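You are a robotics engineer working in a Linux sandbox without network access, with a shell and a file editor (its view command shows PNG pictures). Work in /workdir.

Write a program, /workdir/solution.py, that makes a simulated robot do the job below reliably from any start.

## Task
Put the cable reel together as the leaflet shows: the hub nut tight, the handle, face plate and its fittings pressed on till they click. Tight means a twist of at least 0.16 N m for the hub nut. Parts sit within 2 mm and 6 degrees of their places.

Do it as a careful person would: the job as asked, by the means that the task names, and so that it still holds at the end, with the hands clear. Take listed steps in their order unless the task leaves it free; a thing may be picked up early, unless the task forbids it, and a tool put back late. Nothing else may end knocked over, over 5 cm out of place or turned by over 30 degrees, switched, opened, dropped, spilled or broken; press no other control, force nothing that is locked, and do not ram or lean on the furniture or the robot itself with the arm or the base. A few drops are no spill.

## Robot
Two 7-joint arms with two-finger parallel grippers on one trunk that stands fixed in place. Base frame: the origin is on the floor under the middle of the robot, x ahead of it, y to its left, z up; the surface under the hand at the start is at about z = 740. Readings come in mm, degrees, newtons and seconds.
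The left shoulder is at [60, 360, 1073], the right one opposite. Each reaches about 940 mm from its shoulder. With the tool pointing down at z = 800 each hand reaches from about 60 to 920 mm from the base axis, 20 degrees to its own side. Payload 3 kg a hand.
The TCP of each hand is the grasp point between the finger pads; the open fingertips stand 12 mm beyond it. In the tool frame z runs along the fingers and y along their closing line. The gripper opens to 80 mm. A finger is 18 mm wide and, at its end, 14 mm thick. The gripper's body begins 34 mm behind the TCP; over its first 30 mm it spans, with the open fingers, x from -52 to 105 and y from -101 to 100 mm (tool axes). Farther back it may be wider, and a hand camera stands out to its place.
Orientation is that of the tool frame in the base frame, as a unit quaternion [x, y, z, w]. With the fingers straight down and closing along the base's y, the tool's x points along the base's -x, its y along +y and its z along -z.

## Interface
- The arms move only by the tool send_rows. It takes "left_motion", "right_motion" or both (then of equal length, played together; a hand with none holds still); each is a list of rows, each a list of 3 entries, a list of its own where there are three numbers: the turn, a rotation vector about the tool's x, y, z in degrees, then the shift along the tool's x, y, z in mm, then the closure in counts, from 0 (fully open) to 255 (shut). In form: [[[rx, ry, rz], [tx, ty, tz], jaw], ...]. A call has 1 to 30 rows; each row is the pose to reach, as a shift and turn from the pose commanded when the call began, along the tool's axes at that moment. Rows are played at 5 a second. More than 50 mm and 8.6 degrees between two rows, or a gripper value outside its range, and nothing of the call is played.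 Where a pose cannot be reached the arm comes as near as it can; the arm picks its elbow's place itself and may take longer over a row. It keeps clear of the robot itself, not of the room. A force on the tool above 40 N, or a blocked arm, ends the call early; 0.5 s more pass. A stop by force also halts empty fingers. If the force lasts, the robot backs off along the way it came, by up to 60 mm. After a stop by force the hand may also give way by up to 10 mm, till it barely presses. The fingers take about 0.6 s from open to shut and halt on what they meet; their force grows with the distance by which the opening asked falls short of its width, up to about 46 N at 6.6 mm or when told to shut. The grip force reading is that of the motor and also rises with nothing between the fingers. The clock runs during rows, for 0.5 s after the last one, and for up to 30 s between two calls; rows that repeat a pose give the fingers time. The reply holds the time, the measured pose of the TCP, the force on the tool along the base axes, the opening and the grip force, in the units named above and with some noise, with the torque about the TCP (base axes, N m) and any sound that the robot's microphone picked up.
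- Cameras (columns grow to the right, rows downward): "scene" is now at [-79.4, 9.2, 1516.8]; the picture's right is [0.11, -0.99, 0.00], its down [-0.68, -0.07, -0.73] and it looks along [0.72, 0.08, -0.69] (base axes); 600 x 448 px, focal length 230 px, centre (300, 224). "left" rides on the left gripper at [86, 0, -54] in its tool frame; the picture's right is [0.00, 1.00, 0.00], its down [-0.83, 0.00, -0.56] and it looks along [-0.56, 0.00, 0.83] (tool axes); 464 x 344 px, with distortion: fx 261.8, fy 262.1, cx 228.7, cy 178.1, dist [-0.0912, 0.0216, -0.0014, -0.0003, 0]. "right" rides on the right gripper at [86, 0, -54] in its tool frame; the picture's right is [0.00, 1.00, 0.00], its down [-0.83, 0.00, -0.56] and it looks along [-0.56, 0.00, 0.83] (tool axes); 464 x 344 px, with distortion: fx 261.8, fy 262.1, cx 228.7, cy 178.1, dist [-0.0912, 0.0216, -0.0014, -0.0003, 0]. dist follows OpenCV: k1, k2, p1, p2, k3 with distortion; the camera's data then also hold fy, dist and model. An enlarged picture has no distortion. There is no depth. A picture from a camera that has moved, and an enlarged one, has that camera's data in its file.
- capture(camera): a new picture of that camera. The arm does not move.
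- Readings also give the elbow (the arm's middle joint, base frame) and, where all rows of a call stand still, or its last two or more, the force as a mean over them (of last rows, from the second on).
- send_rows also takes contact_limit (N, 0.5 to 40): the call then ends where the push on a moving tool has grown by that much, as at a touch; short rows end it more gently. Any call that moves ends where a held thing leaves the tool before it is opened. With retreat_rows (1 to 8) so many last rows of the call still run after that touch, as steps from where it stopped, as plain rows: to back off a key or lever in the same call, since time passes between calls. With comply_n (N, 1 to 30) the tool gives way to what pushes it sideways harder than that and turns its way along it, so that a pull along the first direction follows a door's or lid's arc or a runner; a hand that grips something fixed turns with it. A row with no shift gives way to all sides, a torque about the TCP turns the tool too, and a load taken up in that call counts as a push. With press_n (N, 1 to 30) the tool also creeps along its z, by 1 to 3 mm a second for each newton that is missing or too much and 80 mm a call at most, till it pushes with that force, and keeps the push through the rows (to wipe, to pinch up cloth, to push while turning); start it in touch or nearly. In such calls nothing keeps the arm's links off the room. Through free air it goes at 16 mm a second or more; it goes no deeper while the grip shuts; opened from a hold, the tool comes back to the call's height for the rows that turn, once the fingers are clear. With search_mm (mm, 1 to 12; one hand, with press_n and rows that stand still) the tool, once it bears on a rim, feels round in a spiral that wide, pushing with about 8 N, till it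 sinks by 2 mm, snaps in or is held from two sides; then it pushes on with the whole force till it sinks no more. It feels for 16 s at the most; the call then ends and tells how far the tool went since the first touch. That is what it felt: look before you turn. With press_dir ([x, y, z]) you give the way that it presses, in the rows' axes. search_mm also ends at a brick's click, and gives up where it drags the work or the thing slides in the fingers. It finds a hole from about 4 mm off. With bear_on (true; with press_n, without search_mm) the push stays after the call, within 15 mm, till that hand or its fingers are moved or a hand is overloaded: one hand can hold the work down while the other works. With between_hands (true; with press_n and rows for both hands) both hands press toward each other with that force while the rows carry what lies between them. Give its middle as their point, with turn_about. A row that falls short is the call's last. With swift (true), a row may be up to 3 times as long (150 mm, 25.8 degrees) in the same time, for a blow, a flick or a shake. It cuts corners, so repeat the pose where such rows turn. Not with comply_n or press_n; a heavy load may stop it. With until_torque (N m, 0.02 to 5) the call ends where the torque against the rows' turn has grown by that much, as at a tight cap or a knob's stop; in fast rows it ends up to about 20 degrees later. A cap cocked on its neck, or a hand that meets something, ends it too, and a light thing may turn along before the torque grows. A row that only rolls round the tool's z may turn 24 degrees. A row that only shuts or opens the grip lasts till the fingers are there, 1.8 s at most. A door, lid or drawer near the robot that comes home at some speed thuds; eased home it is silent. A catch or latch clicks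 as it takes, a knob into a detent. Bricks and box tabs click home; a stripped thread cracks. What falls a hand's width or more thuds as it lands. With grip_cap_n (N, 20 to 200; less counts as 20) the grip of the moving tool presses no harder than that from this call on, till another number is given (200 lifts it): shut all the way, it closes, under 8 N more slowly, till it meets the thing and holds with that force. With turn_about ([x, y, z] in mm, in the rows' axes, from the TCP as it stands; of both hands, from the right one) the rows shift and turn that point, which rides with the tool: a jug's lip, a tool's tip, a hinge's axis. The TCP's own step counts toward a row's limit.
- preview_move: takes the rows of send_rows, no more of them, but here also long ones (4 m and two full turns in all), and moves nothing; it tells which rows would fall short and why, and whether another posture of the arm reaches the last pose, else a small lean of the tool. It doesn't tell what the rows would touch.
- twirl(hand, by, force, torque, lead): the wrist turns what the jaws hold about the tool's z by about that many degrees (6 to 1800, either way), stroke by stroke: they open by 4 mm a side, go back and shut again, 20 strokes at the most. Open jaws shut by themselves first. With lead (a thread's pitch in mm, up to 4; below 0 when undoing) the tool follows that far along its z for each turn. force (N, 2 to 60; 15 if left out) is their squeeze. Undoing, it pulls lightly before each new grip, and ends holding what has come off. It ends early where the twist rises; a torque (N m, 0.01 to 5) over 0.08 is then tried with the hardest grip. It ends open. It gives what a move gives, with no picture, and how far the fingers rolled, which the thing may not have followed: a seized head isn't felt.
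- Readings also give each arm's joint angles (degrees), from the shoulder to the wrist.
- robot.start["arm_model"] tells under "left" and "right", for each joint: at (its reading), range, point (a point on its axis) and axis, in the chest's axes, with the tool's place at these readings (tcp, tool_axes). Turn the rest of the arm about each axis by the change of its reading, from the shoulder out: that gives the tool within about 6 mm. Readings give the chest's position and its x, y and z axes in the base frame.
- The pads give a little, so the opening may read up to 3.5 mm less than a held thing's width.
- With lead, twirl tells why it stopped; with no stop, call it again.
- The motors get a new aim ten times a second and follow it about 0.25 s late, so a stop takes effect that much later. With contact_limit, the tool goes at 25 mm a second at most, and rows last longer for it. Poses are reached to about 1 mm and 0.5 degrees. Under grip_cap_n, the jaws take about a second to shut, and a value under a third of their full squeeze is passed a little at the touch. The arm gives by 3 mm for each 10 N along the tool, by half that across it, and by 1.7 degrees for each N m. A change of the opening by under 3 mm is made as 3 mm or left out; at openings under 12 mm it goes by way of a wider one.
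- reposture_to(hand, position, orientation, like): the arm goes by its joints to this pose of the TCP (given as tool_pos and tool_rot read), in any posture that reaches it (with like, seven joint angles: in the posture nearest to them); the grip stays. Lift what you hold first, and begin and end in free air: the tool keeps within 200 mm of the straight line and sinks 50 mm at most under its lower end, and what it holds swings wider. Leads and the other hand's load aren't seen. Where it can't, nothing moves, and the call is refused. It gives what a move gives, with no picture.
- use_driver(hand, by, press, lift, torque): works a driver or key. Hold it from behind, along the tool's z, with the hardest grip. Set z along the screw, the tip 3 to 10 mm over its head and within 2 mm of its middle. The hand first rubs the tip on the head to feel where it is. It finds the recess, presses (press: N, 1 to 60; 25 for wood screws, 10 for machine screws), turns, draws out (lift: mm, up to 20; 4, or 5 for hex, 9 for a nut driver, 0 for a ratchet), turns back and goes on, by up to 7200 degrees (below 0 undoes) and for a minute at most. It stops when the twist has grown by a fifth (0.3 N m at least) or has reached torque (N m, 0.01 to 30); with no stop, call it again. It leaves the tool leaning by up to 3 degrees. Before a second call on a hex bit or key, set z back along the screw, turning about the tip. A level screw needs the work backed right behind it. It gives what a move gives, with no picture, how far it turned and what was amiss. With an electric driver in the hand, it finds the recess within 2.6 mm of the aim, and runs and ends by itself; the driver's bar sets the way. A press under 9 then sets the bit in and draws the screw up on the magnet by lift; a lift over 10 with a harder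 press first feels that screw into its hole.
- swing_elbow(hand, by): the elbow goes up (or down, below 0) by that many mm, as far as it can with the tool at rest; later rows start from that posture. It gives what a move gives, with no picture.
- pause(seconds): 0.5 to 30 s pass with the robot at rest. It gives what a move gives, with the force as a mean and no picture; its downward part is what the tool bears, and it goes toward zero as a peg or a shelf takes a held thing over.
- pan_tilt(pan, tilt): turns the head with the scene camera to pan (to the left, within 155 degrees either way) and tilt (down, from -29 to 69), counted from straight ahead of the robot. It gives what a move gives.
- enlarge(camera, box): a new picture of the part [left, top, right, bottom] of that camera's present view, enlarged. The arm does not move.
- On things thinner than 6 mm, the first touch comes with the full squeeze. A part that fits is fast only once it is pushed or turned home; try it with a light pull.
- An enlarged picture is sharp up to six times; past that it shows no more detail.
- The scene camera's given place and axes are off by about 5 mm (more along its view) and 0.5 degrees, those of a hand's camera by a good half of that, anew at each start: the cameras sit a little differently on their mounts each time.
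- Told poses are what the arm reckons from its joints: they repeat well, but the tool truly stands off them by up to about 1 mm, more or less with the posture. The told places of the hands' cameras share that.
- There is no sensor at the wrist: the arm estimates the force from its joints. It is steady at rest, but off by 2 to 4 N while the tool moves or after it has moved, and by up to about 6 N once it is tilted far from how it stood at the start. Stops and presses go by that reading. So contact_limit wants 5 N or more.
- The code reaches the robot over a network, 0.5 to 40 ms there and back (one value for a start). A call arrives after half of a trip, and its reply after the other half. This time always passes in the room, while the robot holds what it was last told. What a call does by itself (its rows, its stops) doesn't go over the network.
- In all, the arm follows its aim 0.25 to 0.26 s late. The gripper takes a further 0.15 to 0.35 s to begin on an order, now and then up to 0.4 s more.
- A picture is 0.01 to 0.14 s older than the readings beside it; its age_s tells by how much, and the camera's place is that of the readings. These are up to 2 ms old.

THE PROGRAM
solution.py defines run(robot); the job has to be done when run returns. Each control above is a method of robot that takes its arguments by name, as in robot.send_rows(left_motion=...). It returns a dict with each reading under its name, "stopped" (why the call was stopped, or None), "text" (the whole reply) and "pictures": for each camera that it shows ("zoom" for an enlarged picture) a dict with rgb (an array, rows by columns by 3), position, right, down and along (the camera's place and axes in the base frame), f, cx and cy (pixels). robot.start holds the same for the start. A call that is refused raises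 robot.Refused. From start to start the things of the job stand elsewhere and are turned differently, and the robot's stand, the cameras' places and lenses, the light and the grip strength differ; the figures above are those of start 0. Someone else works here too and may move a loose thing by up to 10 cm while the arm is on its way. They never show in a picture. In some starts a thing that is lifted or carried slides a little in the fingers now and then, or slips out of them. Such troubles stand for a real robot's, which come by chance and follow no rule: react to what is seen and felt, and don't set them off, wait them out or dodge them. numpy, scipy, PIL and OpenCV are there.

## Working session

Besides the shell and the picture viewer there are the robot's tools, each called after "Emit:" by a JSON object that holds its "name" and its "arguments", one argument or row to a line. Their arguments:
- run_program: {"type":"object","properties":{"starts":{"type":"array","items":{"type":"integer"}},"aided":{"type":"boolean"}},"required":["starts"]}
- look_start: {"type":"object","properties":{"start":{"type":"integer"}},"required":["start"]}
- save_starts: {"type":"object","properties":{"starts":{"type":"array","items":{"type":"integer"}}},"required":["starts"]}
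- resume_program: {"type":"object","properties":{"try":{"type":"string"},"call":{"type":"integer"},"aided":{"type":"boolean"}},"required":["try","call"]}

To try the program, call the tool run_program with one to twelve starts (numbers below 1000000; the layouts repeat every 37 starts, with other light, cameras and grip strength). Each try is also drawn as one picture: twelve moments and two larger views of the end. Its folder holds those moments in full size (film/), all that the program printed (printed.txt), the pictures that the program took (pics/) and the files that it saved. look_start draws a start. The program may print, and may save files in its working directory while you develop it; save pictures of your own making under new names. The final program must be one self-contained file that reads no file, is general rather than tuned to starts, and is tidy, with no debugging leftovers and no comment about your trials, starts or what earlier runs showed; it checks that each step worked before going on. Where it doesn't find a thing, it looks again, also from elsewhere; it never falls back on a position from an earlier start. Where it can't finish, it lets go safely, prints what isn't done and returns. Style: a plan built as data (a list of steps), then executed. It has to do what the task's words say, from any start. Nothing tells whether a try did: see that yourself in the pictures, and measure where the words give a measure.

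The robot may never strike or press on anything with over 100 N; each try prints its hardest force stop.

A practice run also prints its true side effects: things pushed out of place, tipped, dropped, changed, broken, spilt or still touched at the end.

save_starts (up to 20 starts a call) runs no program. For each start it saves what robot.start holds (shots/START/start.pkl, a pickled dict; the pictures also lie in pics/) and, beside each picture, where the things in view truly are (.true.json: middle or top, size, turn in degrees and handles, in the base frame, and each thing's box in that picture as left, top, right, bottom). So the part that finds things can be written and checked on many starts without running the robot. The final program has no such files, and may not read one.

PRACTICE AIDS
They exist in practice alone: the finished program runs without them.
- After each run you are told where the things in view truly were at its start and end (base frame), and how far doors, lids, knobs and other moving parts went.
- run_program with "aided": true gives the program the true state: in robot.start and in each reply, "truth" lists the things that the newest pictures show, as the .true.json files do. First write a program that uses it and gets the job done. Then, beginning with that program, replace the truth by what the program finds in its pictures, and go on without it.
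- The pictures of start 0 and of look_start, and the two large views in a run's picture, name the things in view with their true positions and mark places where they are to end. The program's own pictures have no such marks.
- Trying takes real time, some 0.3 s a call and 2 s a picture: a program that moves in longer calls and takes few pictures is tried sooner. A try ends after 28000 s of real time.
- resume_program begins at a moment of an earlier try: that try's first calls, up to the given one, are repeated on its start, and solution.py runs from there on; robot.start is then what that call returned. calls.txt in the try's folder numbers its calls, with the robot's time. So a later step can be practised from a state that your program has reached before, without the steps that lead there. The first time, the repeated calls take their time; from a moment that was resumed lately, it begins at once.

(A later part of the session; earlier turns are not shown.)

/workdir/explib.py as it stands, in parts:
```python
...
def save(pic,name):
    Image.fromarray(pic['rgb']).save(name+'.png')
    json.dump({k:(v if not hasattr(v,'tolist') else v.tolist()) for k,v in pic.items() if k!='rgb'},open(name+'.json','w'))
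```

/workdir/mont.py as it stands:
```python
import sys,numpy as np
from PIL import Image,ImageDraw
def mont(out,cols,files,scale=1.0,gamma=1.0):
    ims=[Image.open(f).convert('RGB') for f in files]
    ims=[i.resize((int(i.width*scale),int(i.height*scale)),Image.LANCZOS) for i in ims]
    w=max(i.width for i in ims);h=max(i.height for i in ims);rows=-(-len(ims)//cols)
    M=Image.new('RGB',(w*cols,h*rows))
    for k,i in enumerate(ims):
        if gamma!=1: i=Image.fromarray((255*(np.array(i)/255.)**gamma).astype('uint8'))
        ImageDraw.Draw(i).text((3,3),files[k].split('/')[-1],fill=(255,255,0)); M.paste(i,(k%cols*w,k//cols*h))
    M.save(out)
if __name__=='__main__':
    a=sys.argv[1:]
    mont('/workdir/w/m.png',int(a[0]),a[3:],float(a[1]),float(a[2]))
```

Emit:
{"name": "run_program", "arguments": {
  "starts": [30,31,32,33,34,35,36]
}}

```text
start 30: the program ran to its end; ended at 1126 s after 629 calls; force stops 0; side effects: none; picture: runs/039_start30/film.png
truly, at the start (base frame, mm): reel shell middle [823.0, -28.0, 775.0], turned -91.0 degrees; lead guide middle [571.0, 345.0, 770.0], turned 145.0 degrees; nylon washer middle [582.0, 180.0, 753.0], turned -15.0 degrees; nylon washer middle [571.0, 66.0, 753.0], turned -144.0 degrees; winding drum middle [894.0, 290.0, 768.0], turned 9.0 degrees; carrying handle middle [637.0, 330.0, 758.0], turned -90.0 degrees; hub nut middle [579.0, -58.0, 756.0], turned 72.0 degrees; face plate middle [810.0, -230.0, 762.0], turned -90.0 degrees; socket module middle [598.0, -183.0, 761.0], turned -121.0 degrees; reset cap middle [688.0, -207.0, 754.0], turned -28.0 degrees; pilot lens middle [611.0, -306.0, 754.0], turned -103.0 degrees; winding peg middle [627.0, 4.0, 756.0], turned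 98.0 degrees; winding peg middle [666.0, -366.0, 756.0], turned -61.0 degrees; winding peg middle [652.0, -324.0, 756.0], turned 94.0 degrees; lifeboat middle [725.0, -530.0, 746.0], turned -90.0 degrees; lifeboat middle [725.0, -600.0, 746.0], turned -90.0 degrees
truly, at the end (base frame, mm): reel shell middle [636.0, 179.0, 775.0], turned 164.0 degrees; lead guide middle [547.0, 193.0, 779.0], turned 164.0 degrees; nylon washer middle [634.0, 169.0, 762.0], turned -139.0 degrees; nylon washer middle [634.0, 169.0, 779.0], turned 110.0 degrees; winding drum middle [633.0, 169.0, 785.0], turned -82.0 degrees; carrying handle middle [667.0, 288.0, 775.0], turned 164.0 degrees; hub nut middle [634.0, 169.0, 791.0], turned -38.0 degrees; face plate middle [633.0, 169.0, 810.0], turned 165.0 degrees; socket module middle [633.0, 169.0, 818.0], turned 165.0 degrees; reset cap middle [676.0, 134.0, 820.0], turned -120.0 degrees; winding peg middle [614.0, 98.0, 827.0], turned -90.0 degrees; winding peg middle [704.0, 187.0, 827.0], turned -66.0 degrees; lifeboat middle [725.0, -530.0, 746.0], turned -90.0 degrees
The cable reel is put together.

start 31: the program ran to its end; ended at 1146 s after 598 calls; force stops 0; side effects: none; picture: runs/039_start31/film.png
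truly, at the start (base frame, mm): reel shell middle [724.0, 60.0, 775.0], turned -155.0 degrees; lead guide middle [521.0, 263.0, 770.0], turned -118.0 degrees; nylon washer middle [490.0, 212.0, 753.0], turned -101.0 degrees; nylon washer middle [487.0, 129.0, 753.0], turned -30.0 degrees; winding drum middle [707.0, 372.0, 768.0], turned 30.0 degrees; carrying handle middle [532.0, 446.0, 758.0], turned 170.0 degrees; hub nut middle [512.0, 39.0, 756.0], turned -86.0 degrees; face plate middle [710.0, -180.0, 762.0], turned -90.0 degrees; socket module middle [530.0, -95.0, 761.0], turned -90.0 degrees; reset cap middle [593.0, -141.0, 754.0], turned 166.0 degrees; pilot lens middle [585.0, -208.0, 754.0], turned -162.0 degrees; winding peg middle [476.0, 9.0, 756.0], turned 79.0 degrees; winding peg middle [634.0, -326.0, 756.0], turned 168.0 degrees; winding peg middle [540.0, -305.0, 756.0], turned -38.0 degrees; lifeboat middle [625.0, -480.0, 746.0], turned -90.0 degrees; grey work board middle [650.0, 70.0, 744.0], turned -90.0 degrees
truly, at the end (base frame, mm): reel shell middle [661.0, 62.0, 775.0], turned -158.0 degrees; lead guide middle [581.0, 20.0, 779.0], turned -158.0 degrees; nylon washer middle [665.0, 53.0, 779.0], turned -27.0 degrees; nylon washer middle [665.0, 53.0, 762.0], turned 47.0 degrees; winding drum middle [665.0, 53.0, 785.0], turned -1.0 degrees; carrying handle middle [619.0, 167.0, 775.0], turned -158.0 degrees; hub nut middle [665.0, 53.0, 791.0], turned -98.0 degrees; face plate middle [665.0, 53.0, 810.0], turned -158.0 degrees; socket module middle [665.0, 53.0, 818.0], turned -158.0 degrees; reset cap middle [719.0, 51.0, 820.0], turned 56.0 degrees; pilot lens middle [626.0, 14.0, 820.0], turned -136.0 degrees; winding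 peg middle [593.0, 63.0, 827.0], turned -40.0 degrees; winding peg middle [710.0, 110.0, 827.0], turned -129.0 degrees; winding peg middle [692.0, -15.0, 827.0], turned 5.0 degrees; lifeboat middle [625.0, -480.0, 746.0], turned -90.0 degrees; lifeboat middle [625.0, -550.0, 746.0], turned -90.0 degrees
fit the winding peg: the winding peg slipped out of the fingers
The cable reel is put together.

start 32: the program ran to its end; ended at 1158 s after 623 calls; force stops 0; side effects: none; picture: runs/039_start32/film.png
truly, at the start (base frame, mm): reel shell middle [640.0, 128.0, 775.0], turned -30.0 degrees; lead guide middle [435.0, 335.0, 770.0], turned -90.0 degrees; nylon washer middle [380.0, 245.0, 753.0], turned -141.0 degrees; nylon washer middle [435.0, 49.0, 753.0], turned -134.0 degrees; winding drum middle [615.0, 462.0, 768.0], turned -36.0 degrees; carrying handle middle [437.0, 430.0, 758.0], turned -90.0 degrees; hub nut middle [359.0, 59.0, 751.0], turned -51.0 degrees; face plate middle [610.0, -130.0, 762.0], turned -90.0 degrees; socket module middle [430.0, -45.0, 761.0], turned -90.0 degrees; reset cap middle [492.0, -119.0, 754.0], turned 153.0 degrees; pilot lens middle [473.0, -240.0, 754.0], turned -101.0 degrees; winding peg middle [381.0, 108.0, 756.0], turned -59.0 degrees; winding peg middle [420.0, -189.0, 756.0], turned 133.0 degrees; winding peg middle [434.0, -307.0, 747.0], turned 142.0 degrees; lifeboat middle [525.0, -430.0, 746.0], turned -90.0 degrees; cabin block middle [625.0, -435.0, 747.0], turned -90.0 degrees
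truly, at the end (base frame, mm): reel shell middle [617.0, 122.0, 775.0], turned -120.0 degrees; lead guide middle [581.0, 40.0, 779.0], turned -120.0 degrees; winding drum middle [625.0, 117.0, 785.0], turned -21.0 degrees; carrying handle middle [519.0, 179.0, 775.0], turned -120.0 degrees; face plate middle [625.0, 117.0, 810.0], turned -120.0 degrees; socket module middle [625.0, 117.0, 818.0], turned -120.0 degrees; winding peg middle [688.0, 81.0, 827.0], turned 30.0 degrees; lifeboat middle [525.0, -500.0, 746.0], turned -90.0 degrees; lifeboat middle [525.0, -430.0, 746.0], turned -90.0 degrees; radar mast middle [525.0, -570.0, 758.0], turned -90.0 degrees; cabin block middle [625.0, -435.0, 747.0], turned -90.0 degrees; model hull middle [615.0, -694.0, 802.0], turned -90.0 degrees; long deckhouse middle [720.0, -450.0, 748.0], turned -90.0 degrees
fit the carrying handle: the fingers met something over the carrying handle
The cable reel is put together.

start 33: the program ran to its end; ended at 1360 s after 739 calls; force stops 0; side effects: none; picture: runs/039_start33/film.png
truly, at the start (base frame, mm): reel shell middle [761.0, 84.0, 775.0], turned 104.0 degrees; lead guide middle [545.0, 279.0, 770.0], turned 133.0 degrees; nylon washer middle [521.0, 216.0, 753.0], turned -19.0 degrees; nylon washer middle [565.0, 150.0, 753.0], turned -90.0 degrees; winding drum middle [850.0, 317.0, 768.0], turned -177.0 degrees; carrying handle middle [566.0, 381.0, 758.0], turned -57.0 degrees; hub nut middle [513.0, 36.0, 753.0], turned 61.0 degrees; face plate middle [743.0, -150.0, 762.0], turned 179.0 degrees; socket module middle [580.0, -95.0, 761.0], turned -90.0 degrees; reset cap middle [615.0, -180.0, 754.0], turned -90.0 degrees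; pilot lens middle [565.0, -245.0, 754.0], turned 175.0 degrees; winding peg middle [532.0, 87.0, 756.0], turned -17.0 degrees; winding peg middle [674.0, -343.0, 747.0], turned -13.0 degrees; winding peg middle [600.0, -320.0, 756.0], turned 77.0 degrees; grey work board middle [700.0, 70.0, 744.0], turned -90.0 degrees
truly, at the end (base frame, mm): reel shell middle [688.0, 66.0, 775.0], turned 161.0 degrees; lead guide middle [600.0, 86.0, 779.0], turned -19.0 degrees; nylon washer middle [685.0, 57.0, 779.0], turned -62.0 degrees; nylon washer middle [685.0, 57.0, 762.0], turned -129.0 degrees; winding drum middle [685.0, 57.0, 785.0], turned -144.0 degrees; carrying handle middle [725.0, 173.0, 775.0], turned 161.0 degrees; hub nut middle [685.0, 57.0, 791.0], turned -76.0 degrees; face plate middle [685.0, 57.0, 810.0], turned 161.0 degrees; socket module middle [685.0, 57.0, 818.0], turned 161.0 degrees; reset cap middle [725.0, 20.0, 820.0], turned 46.0 degrees; winding peg middle [756.0, 71.0, 827.0], turned -3.0 degrees; winding peg middle [661.0, -12.0, 827.0], turned -138.0 degrees; lifeboat middle [675.0, -480.0, 746.0], turned -90.0 degrees; lifeboat middle [675.0, -550.0, 746.0], turned -90.0 degrees; radar mast middle [675.0, -620.0, 758.0], turned -90.0 degrees
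fit the face plate: the face plate slipped out of the fingers
fit the winding peg: the winding peg slipped out of the fingers
The cable reel is put together.

start 34: the program ran to its end; ended at 1168 s after 586 calls; force stops 0; side effects: none; picture: runs/039_start34/film.png
truly, at the start (base frame, mm): reel shell middle [626.0, 56.0, 775.0], turned -9.0 degrees; lead guide middle [374.0, 223.0, 770.0], turned 150.0 degrees; nylon washer middle [442.0, 229.0, 753.0], turned -133.0 degrees; nylon washer middle [382.0, 68.0, 753.0], turned 128.0 degrees; winding drum middle [662.0, 289.0, 768.0], turned 177.0 degrees; carrying handle middle [442.0, 384.0, 758.0], turned -134.0 degrees; hub nut middle [427.0, -41.0, 756.0], turned 26.0 degrees; face plate middle [610.0, -230.0, 762.0], turned -90.0 degrees; socket module middle [389.0, -125.0, 761.0], turned -176.0 degrees; reset cap middle [662.0, -93.0, 754.0], turned 160.0 degrees; pilot lens middle [479.0, -330.0, 754.0], turned -5.0 degrees; winding peg middle [502.0, -398.0, 747.0], turned -14.0 degrees; winding peg middle [446.0, -399.0, 747.0], turned 140.0 degrees; reel leaflet middle [886.0, 76.0, 873.0], turned -85.0 degrees; open gear bag middle [860.0, 385.0, 794.0]; grey work board middle [550.0, 20.0, 744.0], turned -90.0 degrees
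truly, at the end (base frame, mm): reel shell middle [567.0, 58.0, 775.0], turned -2.0 degrees; winding drum middle [567.0, 68.0, 785.0], turned 159.0 degrees; carrying handle middle [563.0, -55.0, 775.0], turned -2.0 degrees; face plate middle [567.0, 68.0, 810.0], turned -1.0 degrees; socket module middle [567.0, 68.0, 818.0], turned -1.0 degrees; reset cap middle [517.0, 91.0, 820.0], turned 167.0 degrees; winding peg middle [629.0, 30.0, 827.0], turned 46.0 degrees; lifeboat middle [525.0, -530.0, 746.0], turned -90.0 degrees; lifeboat middle [525.0, -600.0, 746.0], turned -90.0 degrees; radar mast middle [525.0, -670.0, 758.0], turned -90.0 degrees; cabin block middle [625.0, -535.0, 747.0], turned -90.0 degrees; long deckhouse middle [720.0, -550.0, 748.0], turned -90.0 degrees
The cable reel is put together.

start 35: the program ran to its end; ended at 1238 s after 639 calls; force stops 0; side effects: none; picture: runs/039_start35/film.png
truly, at the start (base frame, mm): reel shell middle [650.0, 120.0, 775.0], turned -90.0 degrees; lead guide middle [456.0, 266.0, 770.0], turned -21.0 degrees; nylon washer middle [426.0, 393.0, 753.0], turned -127.0 degrees; nylon washer middle [465.0, 200.0, 753.0], turned -90.0 degrees; winding drum middle [660.0, 365.0, 768.0], turned -90.0 degrees; carrying handle middle [556.0, 507.0, 758.0], turned 21.0 degrees; hub nut middle [412.0, 111.0, 752.0], turned -69.0 degrees; face plate middle [657.0, -98.0, 762.0], turned 1.0 degrees; socket module middle [473.0, 1.0, 761.0], turned 95.0 degrees; reset cap middle [515.0, -130.0, 754.0], turned -90.0 degrees; pilot lens middle [590.0, -241.0, 754.0], turned 161.0 degrees; winding peg middle [424.0, -120.0, 756.0], turned 67.0 degrees; winding peg middle [520.0, -220.0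, 756.0], turned 0.0 degrees; grey work board middle [600.0, 120.0, 744.0], turned -90.0 degrees; lifeboat middle [575.0, -430.0, 746.0], turned -90.0 degrees; cabin block middle [675.0, -435.0, 747.0], turned -90.0 degrees
truly, at the end (base frame, mm): reel shell middle [652.0, 121.0, 775.0], turned -91.0 degrees; lead guide middle [660.0, 31.0, 779.0], turned -91.0 degrees; nylon washer middle [662.0, 122.0, 762.0], turned -29.0 degrees; winding drum middle [661.0, 121.0, 785.0], turned -101.0 degrees; carrying handle middle [539.0, 123.0, 775.0], turned -91.0 degrees; face plate middle [661.0, 121.0, 810.0], turned -90.0 degrees; socket module middle [661.0, 121.0, 818.0], turned -90.0 degrees; reset cap middle [683.0, 171.0, 820.0], turned -127.0 degrees; pilot lens middle [683.0, 71.0, 820.0], turned 153.0 degrees; winding peg middle [734.0, 121.0, 827.0], turned -76.0 degrees; lifeboat middle [575.0, -500.0, 746.0], turned -90.0 degrees; lifeboat middle [575.0, -430.0, 746.0], turned -90.0 degrees; radar mast middle [575.0, -570.0, 758.0], turned -90.0 degrees; cabin block middle [675.0, -435.0, 747.0], turned -90.0 degrees; model hull middle [665.0, -694.0, 802.0], turned -90.0 degrees
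fit the nylon washer: the fingers shut at 0.0 mm on the nylon washer, not at 36.0 mm
The cable reel is put together.

start 36: the program ran to its end; ended at 1106 s after 595 calls; force stops 0; side effects: none; picture: runs/039_start36/film.png
truly, at the start (base frame, mm): reel shell middle [676.0, -1.0, 775.0], turned -163.0 degrees; lead guide middle [439.0, 195.0, 770.0], turned 132.0 degrees; nylon washer middle [433.0, 103.0, 753.0], turned -173.0 degrees; nylon washer middle [431.0, 2.0, 753.0], turned -26.0 degrees; winding drum middle [694.0, 307.0, 768.0], turned 170.0 degrees; carrying handle middle [500.0, 361.0, 758.0], turned 146.0 degrees; hub nut middle [490.0, -107.0, 756.0], turned 50.0 degrees; face plate middle [667.0, -290.0, 762.0], turned 176.0 degrees; socket module middle [477.0, -182.0, 761.0], turned 72.0 degrees; reset cap middle [515.0, -280.0, 754.0], turned -90.0 degrees; pilot lens middle [522.0, -379.0, 754.0], turned 11.0 degrees; winding peg middle [422.0, -353.0, 756.0], turned -46.0 degrees; winding peg middle [483.0, -313.0, 756.0], turned -130.0 degrees; winding peg middle [440.0, -408.0, 756.0], turned -7.0 degrees; grey work board middle [600.0, -30.0, 744.0], turned -90.0 degrees; lifeboat middle [575.0, -580.0, 746.0], turned -90.0 degrees
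truly, at the end (base frame, mm): reel shell middle [672.0, -2.0, 775.0], turned -167.0 degrees; lead guide middle [587.0, -32.0, 779.0], turned 13.0 degrees; nylon washer middle [674.0, -12.0, 779.0], turned 135.0 degrees; nylon washer middle [674.0, -11.0, 762.0], turned -68.0 degrees; winding drum middle [674.0, -12.0, 785.0], turned 142.0 degrees; carrying handle middle [646.0, 109.0, 775.0], turned -167.0 degrees; hub nut middle [674.0, -11.0, 791.0], turned 59.0 degrees; face plate middle [674.0, -12.0, 810.0], turned -167.0 degrees; socket module middle [674.0, -12.0, 818.0], turned -167.0 degrees; reset cap middle [727.0, -22.0, 820.0], turned 75.0 degrees; winding peg middle [690.0, -83.0, 827.0], turned 120.0 degrees; winding peg middle [727.0, 38.0, 827.0], turned 103.0 degrees; winding peg middle [604.0, 10.0, 827.0], turned -73.0 degrees; lifeboat middle [575.0, -580.0, 746.0], turned -90.0 degrees; lifeboat middle [575.0, -650.0, 746.0], turned -90.0 degrees; radar mast middle [575.0, -720.0, 758.0], turned -90.0 degrees
The cable reel is put together.
```

```bash
cd /workdir; A=""; B=""; C=""; for n in 30 31 32 33 34 35 36; do d=runs/039_start$n; cp $(ls $d/pics/*_zoom.png | sort -V | tail -2 | head -1) w/s$n.png; L=$(grep twirl $d/calls.txt | tail -1 | cut -d' ' -f1); K=$(awk -v l=$L '$4=="enlarge" && $1<l{k++} END{print k+1}' $d/calls.txt); cp $(ls $d/pics/*_zoom.png | sort -V | sed -n "${K}p") w/n$n.png; python -c "
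from PIL import Image; import glob
Image.open(glob.glob('$d/film/11_*')[0]).crop((130,110,470,362)).resize((464,344)).save('w/e$n.png')"; A="$A w/s$n.png"; B="$B w/n$n.png"; C="$C w/e$n.png"; done; python mont.py 7 0.55 0.7 $A $B $C; cmp solution.py w/solution_final_v1.py && cmp solution.py runs/039_start36/solution.py && echo same; cat runs/03[679]_start*/printed.txt | sort | uniq -c
```

```text
same
     19 The cable reel is put together.
      1 fit the carrying handle: the fingers met something over the carrying handle
      1 fit the carrying handle: the fingers shut at 0.0 mm on the carrying handle, not at 15.7 mm
      1 fit the face plate: the face plate slipped out of the fingers
      1 fit the nylon washer: the fingers shut at 0.0 mm on the nylon washer, not at 36.0 mm
      1 fit the winding peg: the fingers shut at 0.0 mm on the winding peg, not at 14.0 mm
      3 fit the winding peg: the winding peg slipped out of the fingers
```

View /workdir/w/m.png

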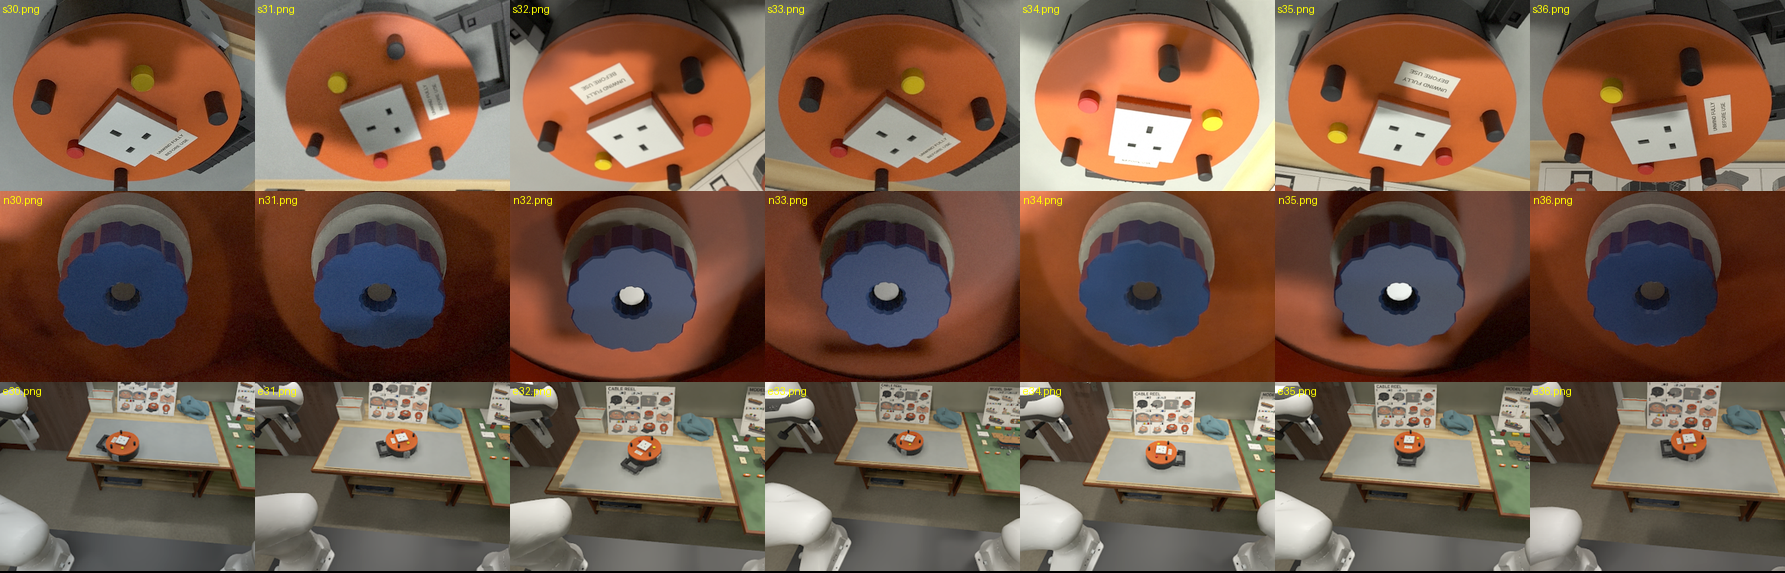

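```bash
cd /workdir; F=""; for n in 151 154; do d=runs/036_start$n; cp $(ls $d/pics/*_zoom.png | sort -V | tail -2 | head -1) w/s$n.png; L=$(grep twirl $d/calls.txt | tail -1 | cut -d' ' -f1); K=$(awk -v l=$L '$4=="enlarge" && $1<l{k++} END{print k+1}' $d/calls.txt); cp $(ls $d/pics/*_zoom.png | sort -V | sed -n "${K}p") w/n$n.png; python -c "
from PIL import Image; import glob
Image.open(glob.glob('$d/film/11_*')[0]).crop((130,110,470,362)).resize((464,344)).save('w/e$n.png')"; F="$F w/s$n.png w/n$n.png w/e$n.png"; done; python mont.py 6 0.55 0.7 $F
```

```text
(no output)
```

View /workdir/w/m.png

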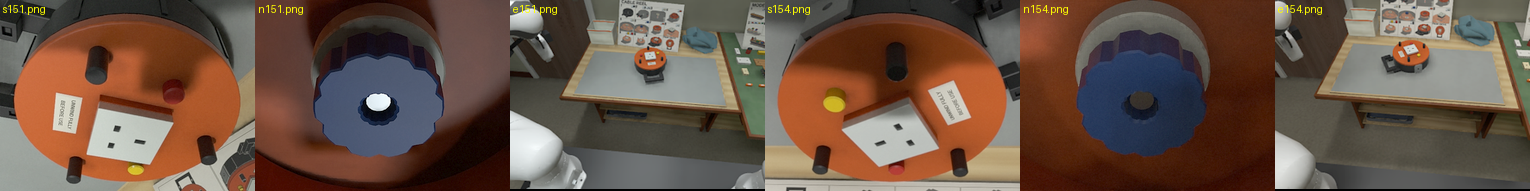

